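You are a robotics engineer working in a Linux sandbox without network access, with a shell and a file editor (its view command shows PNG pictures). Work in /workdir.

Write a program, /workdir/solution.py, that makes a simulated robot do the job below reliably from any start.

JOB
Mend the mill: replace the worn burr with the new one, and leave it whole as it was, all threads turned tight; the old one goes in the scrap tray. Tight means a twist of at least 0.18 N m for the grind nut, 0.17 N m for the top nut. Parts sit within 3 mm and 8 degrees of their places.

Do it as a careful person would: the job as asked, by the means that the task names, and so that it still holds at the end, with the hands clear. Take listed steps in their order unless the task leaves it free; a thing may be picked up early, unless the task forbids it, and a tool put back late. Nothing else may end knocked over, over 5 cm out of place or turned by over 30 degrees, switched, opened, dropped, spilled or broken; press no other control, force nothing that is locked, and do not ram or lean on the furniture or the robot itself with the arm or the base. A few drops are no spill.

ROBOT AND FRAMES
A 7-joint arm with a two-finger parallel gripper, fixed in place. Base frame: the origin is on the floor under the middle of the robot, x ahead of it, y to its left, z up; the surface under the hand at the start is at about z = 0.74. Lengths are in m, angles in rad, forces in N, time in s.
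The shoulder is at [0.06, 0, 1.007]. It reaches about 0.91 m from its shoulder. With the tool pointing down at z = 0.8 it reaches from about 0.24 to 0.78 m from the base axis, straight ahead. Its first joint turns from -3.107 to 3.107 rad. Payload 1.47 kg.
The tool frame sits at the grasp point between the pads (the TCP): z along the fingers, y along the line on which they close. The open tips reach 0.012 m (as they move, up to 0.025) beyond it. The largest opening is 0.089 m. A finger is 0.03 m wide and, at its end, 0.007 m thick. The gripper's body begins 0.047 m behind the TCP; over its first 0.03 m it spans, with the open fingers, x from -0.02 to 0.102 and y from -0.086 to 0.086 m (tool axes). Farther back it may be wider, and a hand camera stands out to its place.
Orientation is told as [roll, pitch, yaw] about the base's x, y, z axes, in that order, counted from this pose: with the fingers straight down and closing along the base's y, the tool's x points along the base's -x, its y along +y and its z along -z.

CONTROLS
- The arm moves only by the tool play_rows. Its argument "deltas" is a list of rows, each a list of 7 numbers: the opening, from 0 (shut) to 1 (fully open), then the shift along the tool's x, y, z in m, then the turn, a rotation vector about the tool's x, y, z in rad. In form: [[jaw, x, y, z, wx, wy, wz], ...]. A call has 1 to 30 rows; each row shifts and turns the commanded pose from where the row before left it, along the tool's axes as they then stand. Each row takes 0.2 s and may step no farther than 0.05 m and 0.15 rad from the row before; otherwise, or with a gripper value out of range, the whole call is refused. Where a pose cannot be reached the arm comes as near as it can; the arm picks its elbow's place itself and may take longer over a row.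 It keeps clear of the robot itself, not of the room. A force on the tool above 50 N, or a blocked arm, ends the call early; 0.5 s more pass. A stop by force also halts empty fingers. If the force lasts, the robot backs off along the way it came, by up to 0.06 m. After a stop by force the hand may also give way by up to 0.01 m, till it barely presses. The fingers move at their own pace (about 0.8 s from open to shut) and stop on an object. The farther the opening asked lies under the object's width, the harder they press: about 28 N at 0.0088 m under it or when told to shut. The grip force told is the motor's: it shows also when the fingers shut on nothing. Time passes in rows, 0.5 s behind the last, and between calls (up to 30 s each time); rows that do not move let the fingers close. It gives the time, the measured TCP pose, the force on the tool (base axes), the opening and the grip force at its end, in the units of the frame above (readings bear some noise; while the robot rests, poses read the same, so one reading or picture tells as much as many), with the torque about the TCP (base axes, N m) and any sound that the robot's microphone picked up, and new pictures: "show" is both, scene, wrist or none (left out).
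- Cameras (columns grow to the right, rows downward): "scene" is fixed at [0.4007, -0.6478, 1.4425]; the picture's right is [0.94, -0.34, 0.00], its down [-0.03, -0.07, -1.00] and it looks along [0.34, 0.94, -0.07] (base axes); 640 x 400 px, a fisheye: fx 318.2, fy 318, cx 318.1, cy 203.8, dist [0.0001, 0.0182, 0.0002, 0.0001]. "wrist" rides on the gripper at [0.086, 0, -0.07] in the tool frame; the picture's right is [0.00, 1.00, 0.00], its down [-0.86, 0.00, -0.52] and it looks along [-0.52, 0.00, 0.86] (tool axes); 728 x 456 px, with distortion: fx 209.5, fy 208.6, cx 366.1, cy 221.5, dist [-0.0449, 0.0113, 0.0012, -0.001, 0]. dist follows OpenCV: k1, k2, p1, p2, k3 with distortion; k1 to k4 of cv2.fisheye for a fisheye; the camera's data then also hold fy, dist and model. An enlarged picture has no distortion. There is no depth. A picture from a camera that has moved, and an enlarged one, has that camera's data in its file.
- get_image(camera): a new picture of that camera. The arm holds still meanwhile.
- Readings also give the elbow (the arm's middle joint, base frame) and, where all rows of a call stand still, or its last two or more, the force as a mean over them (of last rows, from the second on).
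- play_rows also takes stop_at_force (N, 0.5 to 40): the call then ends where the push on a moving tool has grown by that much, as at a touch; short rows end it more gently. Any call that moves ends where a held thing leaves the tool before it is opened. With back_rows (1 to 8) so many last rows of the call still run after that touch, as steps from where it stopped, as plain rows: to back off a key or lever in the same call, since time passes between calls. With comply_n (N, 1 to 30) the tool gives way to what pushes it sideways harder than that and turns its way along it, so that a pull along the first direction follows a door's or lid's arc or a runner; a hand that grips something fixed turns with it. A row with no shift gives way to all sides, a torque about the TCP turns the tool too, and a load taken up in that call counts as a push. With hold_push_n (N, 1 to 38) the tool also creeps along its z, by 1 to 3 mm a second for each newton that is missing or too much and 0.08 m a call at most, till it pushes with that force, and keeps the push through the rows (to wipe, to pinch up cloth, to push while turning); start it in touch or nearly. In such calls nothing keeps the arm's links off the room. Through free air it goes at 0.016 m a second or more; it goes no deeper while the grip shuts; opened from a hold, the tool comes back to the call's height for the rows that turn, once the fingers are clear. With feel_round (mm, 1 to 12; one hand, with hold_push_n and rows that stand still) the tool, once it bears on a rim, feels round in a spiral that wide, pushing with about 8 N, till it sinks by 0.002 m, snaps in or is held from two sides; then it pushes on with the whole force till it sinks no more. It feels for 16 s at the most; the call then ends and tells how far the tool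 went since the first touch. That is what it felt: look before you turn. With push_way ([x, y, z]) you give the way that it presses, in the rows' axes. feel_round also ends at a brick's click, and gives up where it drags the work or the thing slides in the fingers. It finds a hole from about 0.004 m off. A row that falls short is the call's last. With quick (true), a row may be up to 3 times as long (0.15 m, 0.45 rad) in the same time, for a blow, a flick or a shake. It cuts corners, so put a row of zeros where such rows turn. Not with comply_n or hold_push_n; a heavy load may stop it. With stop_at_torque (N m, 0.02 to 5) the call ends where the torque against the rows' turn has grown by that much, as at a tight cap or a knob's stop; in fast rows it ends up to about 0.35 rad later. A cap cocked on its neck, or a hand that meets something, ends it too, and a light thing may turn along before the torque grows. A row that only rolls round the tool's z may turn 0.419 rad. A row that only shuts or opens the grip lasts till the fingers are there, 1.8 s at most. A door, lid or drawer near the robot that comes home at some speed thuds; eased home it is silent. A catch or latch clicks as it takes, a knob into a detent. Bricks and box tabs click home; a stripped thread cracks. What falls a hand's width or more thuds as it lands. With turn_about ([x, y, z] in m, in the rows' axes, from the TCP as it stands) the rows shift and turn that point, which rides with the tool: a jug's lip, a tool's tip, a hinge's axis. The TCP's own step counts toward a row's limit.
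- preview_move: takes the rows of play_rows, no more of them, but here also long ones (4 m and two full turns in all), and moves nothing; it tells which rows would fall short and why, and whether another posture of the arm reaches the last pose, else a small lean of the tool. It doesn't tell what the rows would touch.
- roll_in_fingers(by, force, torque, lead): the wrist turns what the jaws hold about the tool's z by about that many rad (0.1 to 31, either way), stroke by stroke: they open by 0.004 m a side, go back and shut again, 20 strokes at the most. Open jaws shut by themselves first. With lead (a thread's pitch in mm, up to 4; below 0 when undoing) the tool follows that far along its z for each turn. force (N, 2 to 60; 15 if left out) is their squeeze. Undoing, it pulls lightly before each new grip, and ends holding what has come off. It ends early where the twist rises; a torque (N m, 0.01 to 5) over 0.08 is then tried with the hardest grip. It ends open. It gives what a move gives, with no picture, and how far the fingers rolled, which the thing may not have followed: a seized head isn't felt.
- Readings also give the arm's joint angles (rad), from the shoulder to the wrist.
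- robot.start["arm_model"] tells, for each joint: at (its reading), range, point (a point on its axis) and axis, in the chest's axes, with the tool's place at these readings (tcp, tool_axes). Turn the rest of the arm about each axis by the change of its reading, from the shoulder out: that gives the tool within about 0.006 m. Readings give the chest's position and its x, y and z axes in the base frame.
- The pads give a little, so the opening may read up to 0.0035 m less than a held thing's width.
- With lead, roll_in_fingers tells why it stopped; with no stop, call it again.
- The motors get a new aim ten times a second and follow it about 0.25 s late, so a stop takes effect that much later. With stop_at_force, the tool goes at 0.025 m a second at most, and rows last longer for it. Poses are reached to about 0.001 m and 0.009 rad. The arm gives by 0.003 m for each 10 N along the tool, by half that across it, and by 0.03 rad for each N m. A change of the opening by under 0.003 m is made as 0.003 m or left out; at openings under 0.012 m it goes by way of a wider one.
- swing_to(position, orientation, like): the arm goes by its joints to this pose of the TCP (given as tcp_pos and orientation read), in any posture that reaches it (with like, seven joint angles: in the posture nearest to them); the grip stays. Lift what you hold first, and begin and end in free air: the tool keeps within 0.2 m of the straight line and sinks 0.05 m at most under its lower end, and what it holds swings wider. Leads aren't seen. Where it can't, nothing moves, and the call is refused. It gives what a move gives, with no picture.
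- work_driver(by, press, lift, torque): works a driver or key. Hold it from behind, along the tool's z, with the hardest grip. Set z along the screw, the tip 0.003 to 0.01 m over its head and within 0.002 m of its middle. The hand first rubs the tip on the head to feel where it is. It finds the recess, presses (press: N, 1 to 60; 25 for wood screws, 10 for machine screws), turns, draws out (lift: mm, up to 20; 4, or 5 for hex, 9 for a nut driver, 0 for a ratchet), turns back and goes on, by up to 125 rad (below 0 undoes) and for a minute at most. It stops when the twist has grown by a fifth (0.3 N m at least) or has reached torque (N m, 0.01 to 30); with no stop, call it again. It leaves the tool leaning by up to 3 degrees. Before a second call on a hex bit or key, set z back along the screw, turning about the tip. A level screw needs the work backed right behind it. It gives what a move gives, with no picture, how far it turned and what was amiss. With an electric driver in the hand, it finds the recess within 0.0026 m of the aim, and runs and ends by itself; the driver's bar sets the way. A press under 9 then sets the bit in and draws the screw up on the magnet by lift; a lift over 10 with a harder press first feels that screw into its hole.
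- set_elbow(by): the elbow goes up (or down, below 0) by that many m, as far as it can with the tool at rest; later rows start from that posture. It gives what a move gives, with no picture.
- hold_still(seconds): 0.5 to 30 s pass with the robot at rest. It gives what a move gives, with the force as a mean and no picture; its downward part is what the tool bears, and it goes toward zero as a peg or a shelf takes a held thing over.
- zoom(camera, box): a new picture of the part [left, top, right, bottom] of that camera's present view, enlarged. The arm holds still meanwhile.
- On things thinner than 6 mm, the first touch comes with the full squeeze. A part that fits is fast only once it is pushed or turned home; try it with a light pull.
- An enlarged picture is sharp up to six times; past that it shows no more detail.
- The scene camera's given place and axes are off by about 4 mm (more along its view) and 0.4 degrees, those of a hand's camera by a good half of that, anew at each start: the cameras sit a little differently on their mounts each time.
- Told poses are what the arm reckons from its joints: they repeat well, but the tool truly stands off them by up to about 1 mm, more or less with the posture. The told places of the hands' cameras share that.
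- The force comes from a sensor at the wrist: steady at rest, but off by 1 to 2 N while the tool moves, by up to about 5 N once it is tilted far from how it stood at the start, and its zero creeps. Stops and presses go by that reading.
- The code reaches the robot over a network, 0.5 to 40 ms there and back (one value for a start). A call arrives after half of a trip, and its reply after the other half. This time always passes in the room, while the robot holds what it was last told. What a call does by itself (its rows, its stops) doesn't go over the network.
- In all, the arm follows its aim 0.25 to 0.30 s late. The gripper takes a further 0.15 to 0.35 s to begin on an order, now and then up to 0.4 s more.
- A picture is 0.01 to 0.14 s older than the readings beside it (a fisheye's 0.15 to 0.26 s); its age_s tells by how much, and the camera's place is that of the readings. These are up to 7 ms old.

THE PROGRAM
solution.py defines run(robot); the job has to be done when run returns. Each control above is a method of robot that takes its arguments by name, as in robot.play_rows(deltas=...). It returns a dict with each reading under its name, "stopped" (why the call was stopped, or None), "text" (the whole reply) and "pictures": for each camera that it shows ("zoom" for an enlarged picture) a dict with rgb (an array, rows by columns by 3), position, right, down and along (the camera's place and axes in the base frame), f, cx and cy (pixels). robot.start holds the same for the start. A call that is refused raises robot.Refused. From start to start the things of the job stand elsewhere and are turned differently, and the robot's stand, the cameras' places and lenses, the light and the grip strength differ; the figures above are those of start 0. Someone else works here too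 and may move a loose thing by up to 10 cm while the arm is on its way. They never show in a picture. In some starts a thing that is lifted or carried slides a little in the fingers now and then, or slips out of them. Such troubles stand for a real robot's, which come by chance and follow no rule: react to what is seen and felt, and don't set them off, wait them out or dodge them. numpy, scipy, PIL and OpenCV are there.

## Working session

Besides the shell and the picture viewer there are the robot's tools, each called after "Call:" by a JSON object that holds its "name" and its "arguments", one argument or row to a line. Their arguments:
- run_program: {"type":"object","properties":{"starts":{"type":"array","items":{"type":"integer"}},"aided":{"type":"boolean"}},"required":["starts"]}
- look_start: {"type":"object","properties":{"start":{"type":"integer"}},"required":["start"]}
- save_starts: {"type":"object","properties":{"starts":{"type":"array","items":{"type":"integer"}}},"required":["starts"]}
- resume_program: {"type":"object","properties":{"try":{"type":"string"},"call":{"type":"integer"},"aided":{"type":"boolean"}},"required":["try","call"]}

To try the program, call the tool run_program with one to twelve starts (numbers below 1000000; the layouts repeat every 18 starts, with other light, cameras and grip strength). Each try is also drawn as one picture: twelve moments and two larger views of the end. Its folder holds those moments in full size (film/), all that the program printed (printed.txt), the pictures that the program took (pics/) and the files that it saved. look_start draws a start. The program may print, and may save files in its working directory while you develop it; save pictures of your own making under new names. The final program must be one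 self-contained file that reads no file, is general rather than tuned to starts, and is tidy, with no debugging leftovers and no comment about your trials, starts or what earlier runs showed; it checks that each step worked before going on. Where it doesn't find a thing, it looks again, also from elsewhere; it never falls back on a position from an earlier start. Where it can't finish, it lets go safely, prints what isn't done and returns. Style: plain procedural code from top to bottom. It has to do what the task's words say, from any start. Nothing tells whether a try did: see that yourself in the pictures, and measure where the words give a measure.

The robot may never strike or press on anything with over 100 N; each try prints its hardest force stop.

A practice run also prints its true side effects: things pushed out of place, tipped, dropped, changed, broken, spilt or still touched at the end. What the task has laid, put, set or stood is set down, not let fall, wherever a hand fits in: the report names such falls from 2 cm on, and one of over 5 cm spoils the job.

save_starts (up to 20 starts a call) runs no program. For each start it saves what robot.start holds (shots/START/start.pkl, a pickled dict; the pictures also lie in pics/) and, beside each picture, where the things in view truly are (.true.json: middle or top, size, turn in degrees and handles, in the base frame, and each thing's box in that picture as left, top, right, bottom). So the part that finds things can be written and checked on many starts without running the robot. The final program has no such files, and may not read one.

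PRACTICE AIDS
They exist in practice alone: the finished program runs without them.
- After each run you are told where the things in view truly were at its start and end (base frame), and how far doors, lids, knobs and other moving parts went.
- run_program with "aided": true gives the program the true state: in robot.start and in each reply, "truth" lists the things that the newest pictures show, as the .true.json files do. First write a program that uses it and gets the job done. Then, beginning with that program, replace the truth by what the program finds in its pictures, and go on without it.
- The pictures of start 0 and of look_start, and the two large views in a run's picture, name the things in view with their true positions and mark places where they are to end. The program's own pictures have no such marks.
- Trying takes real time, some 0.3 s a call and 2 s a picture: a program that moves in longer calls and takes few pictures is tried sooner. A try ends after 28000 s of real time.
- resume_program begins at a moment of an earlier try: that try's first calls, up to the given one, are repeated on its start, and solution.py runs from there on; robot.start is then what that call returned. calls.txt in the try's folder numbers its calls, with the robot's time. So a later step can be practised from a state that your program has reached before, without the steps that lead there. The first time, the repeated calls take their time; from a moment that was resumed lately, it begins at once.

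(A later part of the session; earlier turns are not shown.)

```bash
cd /workdir; grep -h "ST \|SLOW\|NUDGE\|ROLL\|STOP" runs/021_start*/log.txt | cut -c1-260; cat src/x_tight.py
```

```text
  62.5 c58   NUDGE [((-0.2), (-0.0), -0.01), ((-0.2), (-0.1), -0.01), ((-0.2), (0.1), -0.01), ((-0.2), (-0.1), -0.01), ((-0.2), (0.1), -0.01), ((-0.3), (0.0), -0.01), ((-0.1), (0.0), 0.0)]
  79.5 c76   ST V2 A5 loose nut 145.0 crank -51.0 mill [0.635, -0.17, 0.831] -90.0
  97.7 c84   STOP stopped in row 4: the torque grew by the amount asked; the commanded pose is now the measured one [-0.01, -0.04, -0.15]
 101.4 c88   ST V2 A5 tight nut -129.0 crank -57.0 mill [0.635, -0.17, 0.831] -90.0
 120.2 c105  NUDGE [((0.1), (-0.1), -0.05), ((-2.2), (1.0), -0.09), ((-0.4), (-0.6), -0.17), ((-1.0), (0.0), -0.07), ((-2.3), (0.5), -0.1), ((-0.1), (-0.9), -0.15), ((-2.5), (0.4), -0.1)]
 138.7 c123  ST V2 A5 nudged nut -126.0 crank -54.0 mill [0.635, -0.17, 0.831] -90.0
 148.5 c131  SLOW [-0.01, 0.17, 0.17, 0.19, 0.24]
 152.8 c135  ST V2 A5 again nut -146.0 crank -58.0 mill [0.635, -0.17, 0.831] -90.0
 193.9 c170  NUDGE [((-0.1), (0.1), 0.0), ((-0.2), (-0.1), 0.0), ((-0.2), (-0.0), 0.0), ((-0.3), (0.0), 0.0), ((0.1), (0.2), 0.0), ((-0.1), (0.0), 0.0), ((-0.1), (0.1), 0.0)]
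 210.8 c188  ST V1 A9 loose nut 86.0 crank -48.0 mill [0.635, -0.17, 0.831] -90.0
 219.1 c192  STOP stopped in row 10: the torque grew by the amount asked; the commanded pose is now the measured one [-0.07, 0.0, -0.18]
 222.6 c196  ST V1 A9 tight nut -122.0 crank -49.0 mill [0.635, -0.17, 0.831] -90.0
 239.8 c213  NUDGE [((0.3), (-1.9), -0.1), ((-0.5), (-0.4), 0.01), ((-1.2), (-0.7), 0.0), ((-0.0), (-1.1), -0.05), ((-0.7), (-0.6), -0.08), ((-1.6), (-0.9), -0.02), ((-1.3), (-0.5), -0.07)]
 256.7 c231  ST V1 A9 nudged nut -126.0 crank -53.0 mill [0.635, -0.17, 0.831] -90.0
 265.7 c239  SLOW [0.11, 0.18, 0.16, 0.2, 0.36]
 269.2 c243  ST V1 A9 again nut -146.0 crank -57.0 mill [0.635, -0.17, 0.831] -90.0
 310.7 c278  NUDGE [((-0.1), (0.0), 0.0), ((0.1), (0.2), 0.0), ((0.0), (0.1), -0.01), ((-0.1), (0.0), -0.01), ((0.2), (0.4), 0.0), ((0.3), (-0.1), -0.01), ((-0.1), (0.1), 0.0)]
 327.6 c296  ST V3 A9 loose nut 86.0 crank -47.0 mill [0.635, -0.17, 0.831] -90.0
 363.8 c303  ROLL the twist at the wrist rose to the torque asked for 2.845 4
 366.7 c307  ST V3 A9 tight nut -114.0 crank -52.0 mill [0.635, -0.17, 0.831] -90.0
 383.1 c324  NUDGE [((0.2), (-0.2), -0.05), ((0.2), (-0.4), -0.06), ((0.1), (-0.2), -0.06), ((0.2), (-0.2), -0.06), ((0.0), (-0.2), -0.05), ((-0.4), (0.6), 0.05), ((-0.1), (0.2), 0.0)]
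 400.1 c342  ST V3 A9 nudged nut -115.0 crank -53.0 mill [0.635, -0.17, 0.831] -90.0
 408.8 c349  SLOW [0.18, 0.15, 0.13, 0.23]
 412.1 c353  ST V3 A9 again nut -138.0 crank -57.0 mill [0.635, -0.17, 0.831] -90.0
 453.2 c388  NUDGE [((-0.1), (0.0), -0.01), ((-0.1), (0.0), 0.0), ((-0.0), (0.2), 0.0), ((-0.2), (0.2), 0.0), ((-0.1), (0.1), 0.0), ((0.1), (0.1), 0.0), ((-0.3), (0.2), -0.01)]
 471.6 c406  ST V0 A5 loose nut 86.0 crank -52.0 mill [0.635, -0.17, 0.831] -90.0
 495.7 c423  SLOW [0.09, 0.09, 0.15, 0.08, 0.13, 0.15, 0.21, 0.22, 0.06, 0.31]
 499.8 c427  ST V0 A5 tight nut -144.0 crank -61.0 mill [0.635, -0.17, 0.831] -90.0
 517.3 c444  NUDGE [((0.3), (-1.3), -0.02), ((-0.5), (-0.9), -0.09), ((-0.8), (0.4), -0.1), ((1.2), (-0.3), -0.14), ((-0.8), (0.9), -0.08), ((0.2), (-0.5), -0.13), ((1.7), (-0.4), -0.15)]
 534.0 c462  ST V0 A5 nudged nut -137.0 crank -54.0 mill [0.635, -0.17, 0.831] -90.0
 545.5 c471  SLOW [0.12, 0.08, 0.03, 0.2, 0.1, 0.24]
 548.8 c475  ST V0 A5 again nut -148.0 crank -57.0 mill [0.635, -0.17, 0.831] -90.0
  62.2 c58   NUDGE [((-0.0), (-0.3), 0.01), ((0.2), (0.0), 0.01), ((0.1), (0.2), 0.01), ((0.1), (0.1), 0.01), ((0.1), (-0.0), 0.02), ((0.1), (0.1), 0.01), ((0.1), (0.1), 0.01)]
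  78.2 c76   ST V0 A9 loose nut 142.0 crank -47.0 mill [0.635, 0.08, 0.831] -90.0
 105.8 c98   SLOW [0.11, 0.09, 0.1, 0.18, 0.09, 0.11, 0.1, 0.15, 0.1, 0.14, 0.13, 0.21, 0.18, 0.17, 0.26]
 109.1 c102  ST V0 A9 tight nut -147.0 crank -59.0 mill [0.635, 0.08, 0.831] -90.0
 126.5 c119  NUDGE [((-0.3), (2.4), 0.09), ((0.5), (2.5), -0.01), ((-0.0), (4.3), 0.08), ((1.0), (2.5), -0.02), ((0.9), (2.4), -0.03), ((0.8), (3.0), 0.0), ((1.1), (2.3), -0.03)]
 142.2 c137  ST V0 A9 nudged nut -141.0 crank -54.0 mill [0.635, 0.08, 0.831] -90.0
 150.8 c144  SLOW [0.11, 0.07, 0.17, 0.25]
 154.2 c148  ST V0 A9 again nut -144.0 crank -56.0 mill [0.635, 0.08, 0.831] -90.0
 195.3 c183  NUDGE [((0.1), (-0.0), 0.01), ((0.2), (0.0), 0.0), ((0.2), (0.3), 0.01), ((0.2), (0.1), 0.0), ((0.2), (-0.1), 0.01), ((0.3), (0.5), 0.01), ((0.3), (0.4), 0.01)]
 211.1 c201  ST V1 A5 loose nut 80.0 crank -50.0 mill [0.635, 0.08, 0.831] -90.0
 219.5 c205  STOP stopped in row 10: the torque grew by the amount asked; the commanded pose is now the measured one [0.0, -0.01, -0.17]
 223.1 c209  ST V1 A5 tight nut -138.0 crank -53.0 mill [0.635, 0.08, 0.831] -90.0
 239.6 c226  NUDGE [((-0.3), (2.3), 0.02), ((-0.2), (2.5), 0.04), ((-0.1), (2.7), 0.04), ((1.0), (2.6), 0.13), ((1.0), (2.9), 0.09), ((0.8), (2.9), 0.08), ((0.7), (3.0), 0.05)]
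 255.8 c244  ST V1 A5 nudged nut -139.0 crank -54.0 mill [0.635, 0.08, 0.831] -90.0
 263.4 c250  SLOW [0.1, 0.08, 0.23]
 266.7 c254  ST V1 A5 again nut -140.0 crank -55.0 mill [0.635, 0.08, 0.831] -90.0
 308.6 c289  NUDGE [((-0.1), (0.1), 0.0), ((0.0), (0.0), -0.01), ((-0.1), (-0.1), 0.0), ((0.0), (0.1), 0.0), ((0.1), (0.1), -0.01), ((-0.1), (-0.1), -0.01), ((0.0), (0.1), -0.01)]
 326.1 c307  ST V2 A0 loose nut 80.0 crank -55.0 mill [0.635, 0.08, 0.831] -90.0
 336.6 c311  STOP stopped in row 20: the torque grew by the amount asked; the commanded pose is now the measured one [0.01, 0.0, -0.16]
 339.9 c315  ST V2 A0 tight nut -126.0 crank -59.0 mill [0.635, 0.08, 0.831] -90.0
 355.9 c332  NUDGE [((-0.1), (2.5), 0.08), ((0.5), (2.6), 0.02), ((-0.5), (4.1), 0.07), ((-0.7), (4.2), 0.08), ((-0.7), (2.7), -0.08), ((-1.1), (4.1), 0.07), ((-1.2), (2.7), -0.04)]
 371.8 c350  ST V2 A0 nudged nut -121.0 crank -54.0 mill [0.635, 0.08, 0.831] -90.0
 380.5 c357  SLOW [0.13, 0.17, 0.2, 0.24]
 383.8 c361  ST V2 A0 again nut -144.0 crank -57.0 mill [0.635, 0.08, 0.831] -90.0
 425.9 c396  NUDGE [((0.2), (0.1), 0.0), ((0.0), (0.0), -0.01), ((0.2), (0.0), -0.01), ((0.0), (0.0), 0.0), ((-0.0), (0.4), 0.0), ((0.1), (0.2), 0.0), ((0.0), (0.1), -0.01)]
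 442.1 c414  ST V3 A0 loose nut 80.0 crank -56.0 mill [0.635, 0.08, 0.831] -90.0
 478.2 c421  ROLL the twist at the wrist rose to the torque asked for 3.229 4
 481.1 c425  ST V3 A0 tight nut -134.0 crank -60.0 mill [0.635, 0.08, 0.831] -90.0
 498.1 c442  NUDGE [((-0.1), (2.5), 0.08), ((0.2), (2.9), -0.02), ((1.4), (2.2), -0.02), ((0.2), (4.7), 0.09), ((1.1), (2.7), -0.01), ((0.9), (3.6), 0.03), ((-0.3), (4.6), 0.09)]
 514.1 c460  ST V3 A0 nudged nut -128.0 crank -54.0 mill [0.635, 0.08, 0.831] -90.0
 521.0 c465  SLOW [0.15, 0.22]
 524.3 c469  ST V3 A0 again nut -135.0 crank -56.0 mill [0.635, 0.08, 0.831] -90.0
  62.7 c58   NUDGE [((0.0), (0.0), 0.0), ((0.1), (-0.1), 0.0), ((0.2), (-0.1), 0.0), ((-0.1), (0.1), 0.01), ((-0.1), (0.1), 0.0), ((-0.1), (-0.1), 0.0), ((0.1), (0.1), 0.01)]
  79.1 c76   ST V3 A5 loose nut 145.0 crank -52.0 mill [0.635, 0.03, 0.831] -90.0
 116.8 c83   ROLL the twist at the wrist rose to the torque asked for 4.154 4
 119.8 c87   ST V3 A5 tight nut -143.0 crank -58.0 mill [0.635, 0.03, 0.831] -90.0
 136.4 c104  NUDGE [((0.1), (-1.3), -0.08), ((0.0), (-1.5), -0.19), ((-0.1), (-1.3), -0.19), ((-0.3), (-1.3), -0.18), ((0.6), (-0.2), -0.14), ((0.8), (0.4), -0.11), ((1.1), (0.4), -0.1)]
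 152.5 c122  ST V3 A5 nudged nut -139.0 crank -54.0 mill [0.635, 0.03, 0.831] -90.0
 160.0 c128  SLOW [0.03, 0.2, 0.22]
 163.6 c132  ST V3 A5 again nut -142.0 crank -56.0 mill [0.635, 0.03, 0.831] -90.0
 205.5 c167  NUDGE [((0.1), (-0.1), 0.0), ((-0.2), (-0.3), 0.01), ((0.0), (0.0), 0.0), ((-0.0), (-0.1), 0.0), ((0.1), (0.2), 0.01), ((0.2), (0.3), 0.0), ((-0.1), (0.3), 0.0)]
 222.1 c185  ST V1 A5 loose nut 75.0 crank -52.0 mill [0.635, 0.03, 0.831] -90.0
 230.4 c189  STOP stopped in row 10: the torque grew by the amount asked; the commanded pose is now the measured one [0.0, 0.0, -0.21]
 233.7 c193  ST V1 A5 tight nut -134.0 crank -54.0 mill [0.635, 0.03, 0.831] -90.0
 250.1 c210  NUDGE [((0.2), (-1.3), -0.12), ((0.1), (-0.9), -0.16), ((0.1), (-1.0), -0.14), ((0.2), (-1.1), -0.13), ((0.1), (-1.0), -0.17), ((0.1), (-1.1), -0.14), ((0.1), (-1.0), -0.13)]
 266.6 c228  ST V1 A5 nudged nut -134.0 crank -54.0 mill [0.635, 0.03, 0.831] -90.0
 273.4 c233  SLOW [0.16, 0.26]
 276.7 c237  ST V1 A5 again nut -139.0 crank -56.0 mill [0.635, 0.03, 0.831] -90.0
 318.6 c272  NUDGE [((0.0), (0.0), 0.0), ((-0.1), (0.2), 0.0), ((0.0), (0.1), 0.0), ((-0.1), (0.1), -0.01), ((0.1), (0.3), -0.01), ((-0.1), (0.2), 0.0), ((0.0), (0.1), -0.01)]
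 335.4 c290  ST V0 A9 loose nut 96.0 crank -47.0 mill [0.635, 0.03, 0.831] -90.0
 360.8 c311  SLOW [0.08, 0.09, 0.1, 0.11, 0.1, 0.1, 0.12, 0.1, 0.09, 0.13, 0.13, 0.2, 0.22, 0.23]
 364.1 c315  ST V0 A9 tight nut -147.0 crank -59.0 mill [0.635, 0.03, 0.831] -90.0
 381.3 c332  NUDGE [((0.4), (-1.2), -0.07), ((0.3), (-2.3), -0.21), ((-0.1), (-1.9), -0.2), ((0.2), (-2.3), -0.23), ((0.0), (-1.8), -0.21), ((0.7), (-1.5), -0.19), ((0.3), (-1.3), -0.17)]
 397.7 c350  ST V0 A9 nudged nut -142.0 crank -54.0 mill [0.635, 0.03, 0.831] -90.0
 405.2 c356  SLOW [0.12, 0.15, 0.31]
 408.6 c360  ST V0 A9 again nut -144.0 crank -55.0 mill [0.635, 0.03, 0.831] -90.0
 450.3 c395  NUDGE [((-0.1), (-0.1), 0.01), ((0.1), (0.1), 0.0), ((0.4), (0.0), -0.01), ((0.1), (-0.2), -0.01), ((0.3), (0.1), 0.0), ((0.3), (-0.0), -0.01), ((0.1), (0.1), 0.0)]
 468.3 c413  ST V2 A9 loose nut 75.0 crank -47.0 mill [0.635, 0.03, 0.831] -90.0
 479.2 c417  STOP stopped in row 17: the torque grew by the amount asked; the commanded pose is now the measured one [0.07, -0.08, -0.15]
 482.7 c421  ST V2 A9 tight nut -107.0 crank -51.0 mill [0.635, 0.03, 0.831] -90.0
 498.8 c438  NUDGE [((0.3), (-1.0), -0.09), ((0.2), (-1.2), -0.1), ((-0.8), (-1.5), -0.05), ((-1.5), (-1.7), -0.1), ((-1.8), (-1.4), -0.06), ((-1.3), (-0.6), -0.06), ((-1.3), (-1.4), -0.03)]
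 515.0 c456  ST V2 A9 nudged nut -109.0 crank -54.0 mill [0.635, 0.03, 0.831] -90.0
 525.7 c466  SLOW [0.04, 0.12, 0.09, 0.07, 0.17, 0.18, 0.21]
 529.0 c470  ST V2 A9 again nut -139.0 crank -58.0 mill [0.635, 0.03, 0.831] -90.0
  64.0 c58   NUDGE [((0.0), (0.0), 0.0), ((0.1), (-0.1), 0.0), ((0.1), (-0.1), 0.0), ((0.1), (-0.1), 0.0), ((0.0), (0.0), 0.0), ((0.1), (-0.1), 0.01), ((0.1), (-0.1), 0.0)]
  81.8 c76   ST V2 A0 loose nut 142.0 crank -55.0 mill [0.685, 0.08, 0.831] -90.0
  92.7 c80   STOP stopped in row 21: the torque grew by the amount asked; the commanded pose is now the measured one [0.03, -0.03, -0.01]
  96.4 c84   ST V2 A0 tight nut -91.0 crank -59.0 mill [0.685, 0.08, 0.831] -90.0
 114.1 c101  NUDGE [((0.4), (-1.6), -0.1), ((0.5), (-2.4), -0.18), ((1.4), (-2.0), -0.2), ((0.4), (-1.2), -0.23), ((1.9), (-2.4), -0.29), ((2.2), (-2.6), -0.32), ((2.3), (-2.6), -0.34)]
 130.6 c119  ST V2 A0 nudged nut -91.0 crank -54.0 mill [0.685, 0.08, 0.831] -90.0
 136.9 c123  SLOW [0.27]
 140.3 c127  ST V2 A0 again nut -91.0 crank -54.0 mill [0.685, 0.08, 0.831] -90.0
 183.8 c162  NUDGE [((-0.0), (0.2), 0.0), ((0.1), (0.2), 0.01), ((-0.0), (0.2), 0.0), ((-0.1), (0.2), 0.0), ((0.0), (0.3), -0.01), ((0.0), (0.1), 0.0), ((0.0), (0.4), 0.0)]
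 201.9 c180  ST V0 A9 loose nut 137.0 crank -47.0 mill [0.685, 0.08, 0.831] -90.0
 229.4 c201  SLOW [0.09, 0.08, 0.09, 0.05, 0.1, -0.03, 0.12, 0.13, 0.11, 0.13, 0.14, 0.16, 0.21, 0.24]
 233.1 c205  ST V0 A9 tight nut -143.0 crank -59.0 mill [0.685, 0.08, 0.831] -90.0
 250.6 c222  NUDGE [((0.4), (-2.4), -0.11), ((0.3), (-2.5), -0.22), ((0.4), (-2.7), -0.25), ((0.7), (-2.2), -0.27), ((0.7), (-2.3), -0.26), ((0.6), (-1.8), -0.24), ((2.0), (-2.1), -0.25)]
 267.0 c240  ST V0 A9 nudged nut -138.0 crank -54.0 mill [0.685, 0.08, 0.831] -90.0
 274.7 c246  SLOW [0.06, 0.12, 0.23]
 278.0 c250  ST V0 A9 again nut -140.0 crank -56.0 mill [0.685, 0.08, 0.831] -90.0
 320.7 c285  NUDGE [((-0.1), (0.1), 0.0), ((0.0), (0.0), 0.0), ((0.0), (0.3), 0.01), ((-0.0), (0.2), 0.01), ((0.1), (0.2), 0.0), ((0.2), (0.3), 0.0), ((0.0), (0.3), 0.01)]
 337.4 c303  ST V1 A5 loose nut 79.0 crank -51.0 mill [0.685, 0.08, 0.831] -90.0
 345.6 c307  STOP stopped in row 10: the torque grew by the amount asked; the commanded pose is now the measured one [-0.03, 0.01, -0.19]
 348.9 c311  ST V1 A5 tight nut -129.0 crank -53.0 mill [0.685, 0.08, 0.831] -90.0
 365.5 c328  NUDGE [((-0.0), (-1.1), -0.13), ((-0.0), (-1.1), -0.13), ((0.0), (-1.2), -0.14), ((0.0), (-1.2), -0.14), ((-0.0), (-1.3), -0.14), ((-0.1), (-1.3), -0.14), ((0.2), (-1.4), -0.15)]
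 382.2 c346  ST V1 A5 nudged nut -129.0 crank -54.0 mill [0.685, 0.08, 0.831] -90.0
 391.3 c353  SLOW [0.14, 0.19, 0.2, 0.21]
 394.6 c357  ST V1 A5 again nut -146.0 crank -57.0 mill [0.685, 0.08, 0.831] -90.0
 436.2 c392  NUDGE [((-0.3), (0.1), 0.0), ((-0.2), (-0.0), -0.01), ((-0.1), (0.0), -0.01), ((0.0), (0.1), -0.01), ((-0.3), (0.2), 0.0), ((-0.1), (0.1), 0.0), ((-0.1), (0.1), 0.01)]
 452.2 c410  ST V3 A0 loose nut 79.0 crank -57.0 mill [0.685, 0.08, 0.831] -90.0
 480.5 c417  ROLL the twist at the wrist rose to the torque asked for 2.112 3
 483.4 c421  ST V3 A0 tight nut -84.0 crank -61.0 mill [0.685, 0.08, 0.831] -90.0
 500.5 c438  NUDGE [((0.5), (-2.0), -0.07), ((0.1), (-1.1), -0.06), ((-0.9), (-0.2), -0.05), ((-1.3), (-0.5), -0.1), ((-1.0), (-0.6), -0.18), ((-1.5), (-0.6), -0.16), ((-1.9), (-0.6), -0.18)]
 518.1 c456  ST V3 A0 nudged nut -84.0 crank -54.0 mill [0.685, 0.08, 0.831] -90.0
 527.0 c463  SLOW [0.18, 0.13, 0.14, 0.35]
 530.3 c467  ST V3 A0 again nut -84.0 crank -54.0 mill [0.685, 0.08, 0.831] -90.0
  63.9 c58   NUDGE [((-0.4), (-0.0), 0.0), ((-0.3), (-0.3), 0.0), ((-0.3), (-0.1), 0.0), ((-0.2), (-0.1), 0.0), ((-0.2), (-0.1), 0.0), ((-0.3), (-0.4), 0.0), ((-0.1), (-0.5), -0.01)]
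  79.7 c76   ST V0 A5 loose nut 144.0 crank -52.0 mill [0.635, 0.03, 0.831] -90.0
 101.8 c90   SLOW [0.07, 0.08, 0.09, 0.08, 0.11, 0.16, 0.23]
 105.3 c94   ST V0 A5 tight nut -129.0 crank -59.0 mill [0.635, 0.03, 0.831] -90.0
 123.4 c111  NUDGE [((0.1), (-0.8), -0.04), ((0.4), (-1.8), -0.18), ((0.2), (-1.6), -0.22), ((0.1), (-1.5), -0.21), ((0.2), (-1.4), -0.21), ((0.1), (-1.5), -0.2), ((-0.5), (0.1), -0.16)]
 139.1 c129  ST V0 A5 nudged nut -124.0 crank -54.0 mill [0.635, 0.03, 0.831] -90.0
 150.3 c140  SLOW [0.15, 0.14, 0.2, 0.2, 0.17, 0.13, 0.07, 0.22]
 153.8 c144  ST V0 A5 again nut -144.0 crank -58.0 mill [0.635, 0.03, 0.831] -90.0
 193.9 c179  NUDGE [((0.0), (0.0), 0.0), ((-0.1), (0.0), 0.0), ((-0.2), (0.2), -0.01), ((0.3), (-0.2), 0.0), ((-0.1), (0.0), -0.01), ((-0.3), (0.4), -0.01), ((-0.2), (0.2), -0.01)]
 209.7 c197  ST V3 A9 loose nut 75.0 crank -47.0 mill [0.635, 0.03, 0.831] -90.0
 245.7 c204  ROLL the twist at the wrist rose to the torque asked for 2.845 4
 248.6 c208  ST V3 A9 tight nut -116.0 crank -52.0 mill [0.635, 0.03, 0.831] -90.0
 264.8 c225  NUDGE [((0.8), (-1.5), -0.11), ((0.4), (-1.2), -0.12), ((0.3), (-0.0), -0.05), ((0.3), (0.1), -0.06), ((0.7), (-2.3), -0.1), ((0.8), (-2.5), -0.08), ((0.2), (-0.2), -0.05)]
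 280.8 c243  ST V3 A9 nudged nut -117.0 crank -54.0 mill [0.635, 0.03, 0.831] -90.0
 291.3 c253  SLOW [0.09, 0.09, 0.06, 0.17, 0.14, 0.18, 0.23]
 294.6 c257  ST V3 A9 again nut -138.0 crank -59.0 mill [0.635, 0.03, 0.831] -90.0
 335.1 c292  NUDGE [((-0.3), (-0.2), 0.0), ((-0.2), (-0.2), 0.0), ((0.0), (0.0), 0.0), ((-0.3), (-0.2), 0.0), ((-0.4), (-0.1), 0.0), ((-0.6), (-0.2), 0.0), ((-0.4), (0.2), -0.01)]
 353.0 c310  ST V2 A9 loose nut 97.0 crank -48.0 mill [0.635, 0.03, 0.831] -90.0
 364.6 c314  STOP stopped in row 20: the torque grew by the amount asked; the commanded pose is now the measured one [-0.06, -0.03, -0.12]
 367.9 c318  ST V2 A9 tight nut -109.0 crank -53.0 mill [0.635, 0.03, 0.831] -90.0
 384.3 c335  NUDGE [((0.1), (-1.0), -0.1), ((0.2), (-0.6), -0.11), ((0.4), (-0.8), -0.11), ((0.1), (-1.1), -0.11), ((0.2), (-1.0), -0.11), ((0.3), (-1.0), -0.12), ((0.4), (-1.0), -0.11)]
 400.2 c353  ST V2 A9 nudged nut -110.0 crank -54.0 mill [0.635, 0.03, 0.831] -90.0
 412.6 c365  SLOW [0.03, 0.12, 0.1, 0.12, 0.15, 0.19, 0.2, 0.19, 0.28]
 415.9 c369  ST V2 A9 again nut -148.0 crank -60.0 mill [0.635, 0.03, 0.831] -90.0
 456.7 c404  NUDGE [((0.1), (-0.2), 0.0), ((0.3), (-0.4), 0.0), ((0.4), (-0.1), 0.0), ((0.0), (0.0), -0.01), ((0.3), (-0.1), -0.01), ((0.2), (0.1), 0.0), ((0.1), (0.1), -0.01)]
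 472.8 c422  ST V1 A0 loose nut 75.0 crank -57.0 mill [0.635, 0.03, 0.831] -90.0
 481.4 c426  STOP stopped in row 10: the torque grew by the amount asked; the commanded pose is now the measured one [-0.05, 0.01, -0.14]
 484.9 c430  ST V1 A0 tight nut -147.0 crank -59.0 mill [0.635, 0.03, 0.831] -90.0
 501.1 c447  NUDGE [((0.1), (-1.3), -0.05), ((-0.3), (-2.0), -0.17), ((0.0), (-2.2), -0.22), ((-0.0), (-0.9), -0.17), ((0.0), (-1.7), -0.19), ((0.6), (-1.8), -0.21), ((-0.7), (0.7), -0.12)]
 517.2 c465  ST V1 A0 nudged nut -142.0 crank -54.0 mill [0.635, 0.03, 0.831] -90.0
 524.7 c471  SLOW [0.09, 0.08, 0.22]
 528.0 c475  ST V1 A0 again nut -144.0 crank -56.0 mill [0.635, 0.03, 0.831] -90.0
  61.6 c58   NUDGE [((-0.1), (0.0), 0.0), ((-0.2), (-0.0), 0.0), ((-0.3), (0.0), 0.0), ((-0.1), (0.0), 0.0), ((-0.2), (0.1), 0.0), ((-0.3), (-0.1), 0.0), ((-0.3), (-0.1), 0.0)]
  77.8 c76   ST V0 A0 loose nut 145.0 crank -55.0 mill [0.635, -0.02, 0.831] -90.0
 104.7 c94   SLOW [0.13, 0.11, 0.15, 0.2, 0.17, 0.21, 0.25]
 108.2 c98   ST V0 A0 tight nut -142.0 crank -62.0 mill [0.635, -0.02, 0.831] -90.0
 126.7 c115  NUDGE [((0.1), (0.4), 0.05), ((-0.5), (1.8), -0.06), ((0.1), (1.0), -0.09), ((-0.4), (1.7), -0.06), ((-0.4), (1.7), -0.07), ((-0.5), (1.9), -0.06), ((-0.9), (2.9), -0.01)]
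 143.2 c133  ST V0 A0 nudged nut -134.0 crank -53.0 mill [0.635, -0.02, 0.831] -90.0
 149.3 c137  SLOW [0.23]
 152.6 c141  ST V0 A0 again nut -137.0 crank -54.0 mill [0.635, -0.02, 0.831] -90.0
 194.4 c176  NUDGE [((0.1), (0.1), -0.01), ((0.1), (-0.0), 0.0), ((0.2), (0.2), -0.01), ((0.0), (0.1), -0.01), ((-0.2), (0.4), 0.0), ((-0.1), (0.2), 0.0), ((-0.1), (0.1), -0.01)]
 210.9 c194  ST V2 A9 loose nut 98.0 crank -47.0 mill [0.635, -0.02, 0.831] -90.0
 221.9 c198  STOP stopped in row 19: the torque grew by the amount asked; the commanded pose is now the measured one [-0.03, -0.01, -0.11]
 225.2 c202  ST V2 A9 tight nut -98.0 crank -51.0 mill [0.635, -0.02, 0.831] -90.0
 242.4 c219  NUDGE [((0.2), (0.3), -0.02), ((0.5), (-0.1), -0.02), ((-0.0), (0.9), 0.06), ((0.3), (0.5), 0.02), ((-0.2), (1.0), 0.07), ((-0.2), (1.2), 0.07), ((-0.2), (1.2), 0.08)]
 258.8 c237  ST V2 A9 nudged nut -100.0 crank -53.0 mill [0.635, -0.02, 0.831] -90.0
 269.6 c247  SLOW [0.11, 0.08, 0.12, 0.14, 0.14, 0.18, 0.31]
 273.2 c251  ST V2 A9 again nut -140.0 crank -58.0 mill [0.635, -0.02, 0.831] -90.0
 314.5 c286  NUDGE [((0.1), (0.1), 0.0), ((-0.1), (-0.1), 0.0), ((-0.1), (0.1), 0.0), ((0.2), (-0.1), 0.0), ((0.0), (0.1), 0.0), ((0.0), (0.1), 0.0), ((0.2), (0.3), 0.0)]
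 332.2 c304  ST V1 A0 loose nut 96.0 crank -56.0 mill [0.635, -0.02, 0.831] -90.0
 340.9 c308  STOP stopped in row 10: the torque grew by the amount asked; the commanded pose is now the measured one [-0.02, 0.02, -0.22]
 344.5 c312  ST V1 A0 tight nut -130.0 crank -58.0 mill [0.635, -0.02, 0.831] -90.0
 361.1 c329  NUDGE [((-0.4), (1.4), 0.01), ((-1.0), (2.6), -0.07), ((-0.6), (2.1), -0.02), ((-0.6), (1.8), -0.05), ((-0.7), (2.4), -0.01), ((-0.4), (2.1), -0.05), ((-0.7), (2.6), 0.0)]
 377.6 c347  ST V1 A0 nudged nut -126.0 crank -54.0 mill [0.635, -0.02, 0.831] -90.0
 387.5 c356  SLOW [0.14, 0.1, 0.06, 0.14, 0.15, 0.25]
 391.0 c360  ST V1 A0 again nut -138.0 crank -58.0 mill [0.635, -0.02, 0.831] -90.0
 432.4 c395  NUDGE [((0.1), (0.3), -0.01), ((0.1), (0.3), -0.01), ((0.1), (0.3), -0.01), ((0.1), (0.5), -0.02), ((0.1), (0.3), -0.02), ((0.0), (0.4), -0.01), ((0.2), (0.5), -0.02)]
 449.0 c413  ST V3 A9 loose nut 97.0 crank -47.0 mill [0.635, -0.02, 0.831] -90.0
 485.6 c420  ROLL the twist at the wrist rose to the torque asked for 3.246 4
 488.5 c424  ST V3 A9 tight nut -113.0 crank -51.0 mill [0.635, -0.02, 0.831] -90.0
 506.3 c441  NUDGE [((-0.1), (0.9), 0.02), ((-0.0), (1.0), 0.02), ((-0.3), (1.2), 0.07), ((-0.2), (1.1), 0.07), ((-0.1), (1.2), 0.07), ((-0.2), (1.1), 0.09), ((0.1), (0.5), 0.03)]
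 523.0 c459  ST V3 A9 nudged nut -115.0 crank -53.0 mill [0.635, -0.02, 0.831] -90.0
 532.9 c468  SLOW [0.03, 0.18, 0.11, 0.13, 0.18, 0.22]
 536.5 c472  ST V3 A9 again nut -138.0 crank -58.0 mill [0.635, -0.02, 0.831] -90.0

import os
def _st(tag):
    zoom(state.mill,RIM_EDGES,0.05); T=_D.T
    _log('ST',tag,'nut',T['top nut']['yaw'],'crank',T['mill crank']['yaw'],'mill',T.get('hand coffee mill',{}).get('centre'),T.get('hand coffee mill',{}).get('yaw'))
def _nudge(target,grip):
    e=crank_error()
    angles=yaw_of(home_of(CRANK))+np.linspace(e,target,7)
    poses=[on_axis(CRANK.seat+0.022,a)@motion([0.047,0,0])@DOWN for a in angles]
    move(raised(poses[0],0.05),0.035); move(poses[0],step=0.005,stop_at_force=5)
    r0=state.reading; play(poses[:1],grip); F=[]
    for p in poses:
        play([p],grip); f=(np.array(state.reading['force'])-r0['force'])@p[:3,:3]; F.append((round(f[0],1),round(f[1],1),round(state.reading['torque'][2]-r0['torque'][2],2)))
    _log('NUDGE',str(F).replace('np.float64','')); play(poses[-1:],0.035)
def _slow(limit):
    T=[]
    while len(T)<25 and max(T,default=0)<limit:
        play(rolls(state.aim,0.1),0); T.append(round(state.reading['torque'][2]-state.idle['torque'][2],2))
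    _log('SLOW',T)
def _experiment(robot):
    k=int(os.getcwd().split('start')[-1].split('/')[0]) if 'start' in os.getcwd() else None
    state.robot, state.reading = robot, robot.start
    state.aim, state.opening, state.held = measured(), FULL_OPENING, None
    state.mount, state.surveys = np.eye(4), []
    state.lens = view_of(robot.start["pictures"]["wrist"])
    state.lens.camera = inv(measured()) @ state.lens.camera
    find_mill(); study_mill(); _log('cwd',os.getcwd(),k)
    rng=np.random.default_rng(int(abs(robot.start['tcp_pos'][1])*1e4))
    for V in rng.permutation(4):
        A=rng.choice([0,5,9])
        grip_top_nut(); play(rolls(state.aim,-STROKE,-0.00065),0); let_go()
        _nudge(np.radians(A),0.0155); grip_top_nut(); _st(f'V{V} A{A} loose')
        regrip(TOP_NUT,-STROKE/2)
        if V==0:
            for _ in range(3):
                if play(rolls(state.aim,STROKE,0.00065,0.2),0,stop_at_torque=0.12): break
                regrip(TOP_NUT,-STROKE/2)
            regrip(TOP_NUT,-1.6); _slow(0.23)
        if V in(1,2):
            for _ in range(3):
                if play(rolls(state.aim,STROKE,0.0005,0.41 if V==1 else 0.2),0,stop_at_torque=0.22): break
                regrip(TOP_NUT,-STROKE/2)
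            _log('STOP',state.reading['stopped'],state.reading['torque'])
        if V==3:
            regrip(TOP_NUT,0); state.held=None
            note(robot.roll_in_fingers(by=8,force=30,torque=0.25,lead=1)); state.aim=measured(); state.held=TOP_NUT; state.opening=0.035
            _log('ROLL',state.reading['stopped'],state.reading.get('fingers rolled'),state.reading.get('strokes'))
        let_go(); _st(f'V{V} A{A} tight')
        _nudge(np.radians(2),0); grip_top_nut(); _st(f'V{V} A{A} nudged')
        regrip(TOP_NUT,-1.6); _slow(0.21); let_go(); _st(f'V{V} A{A} again')
```

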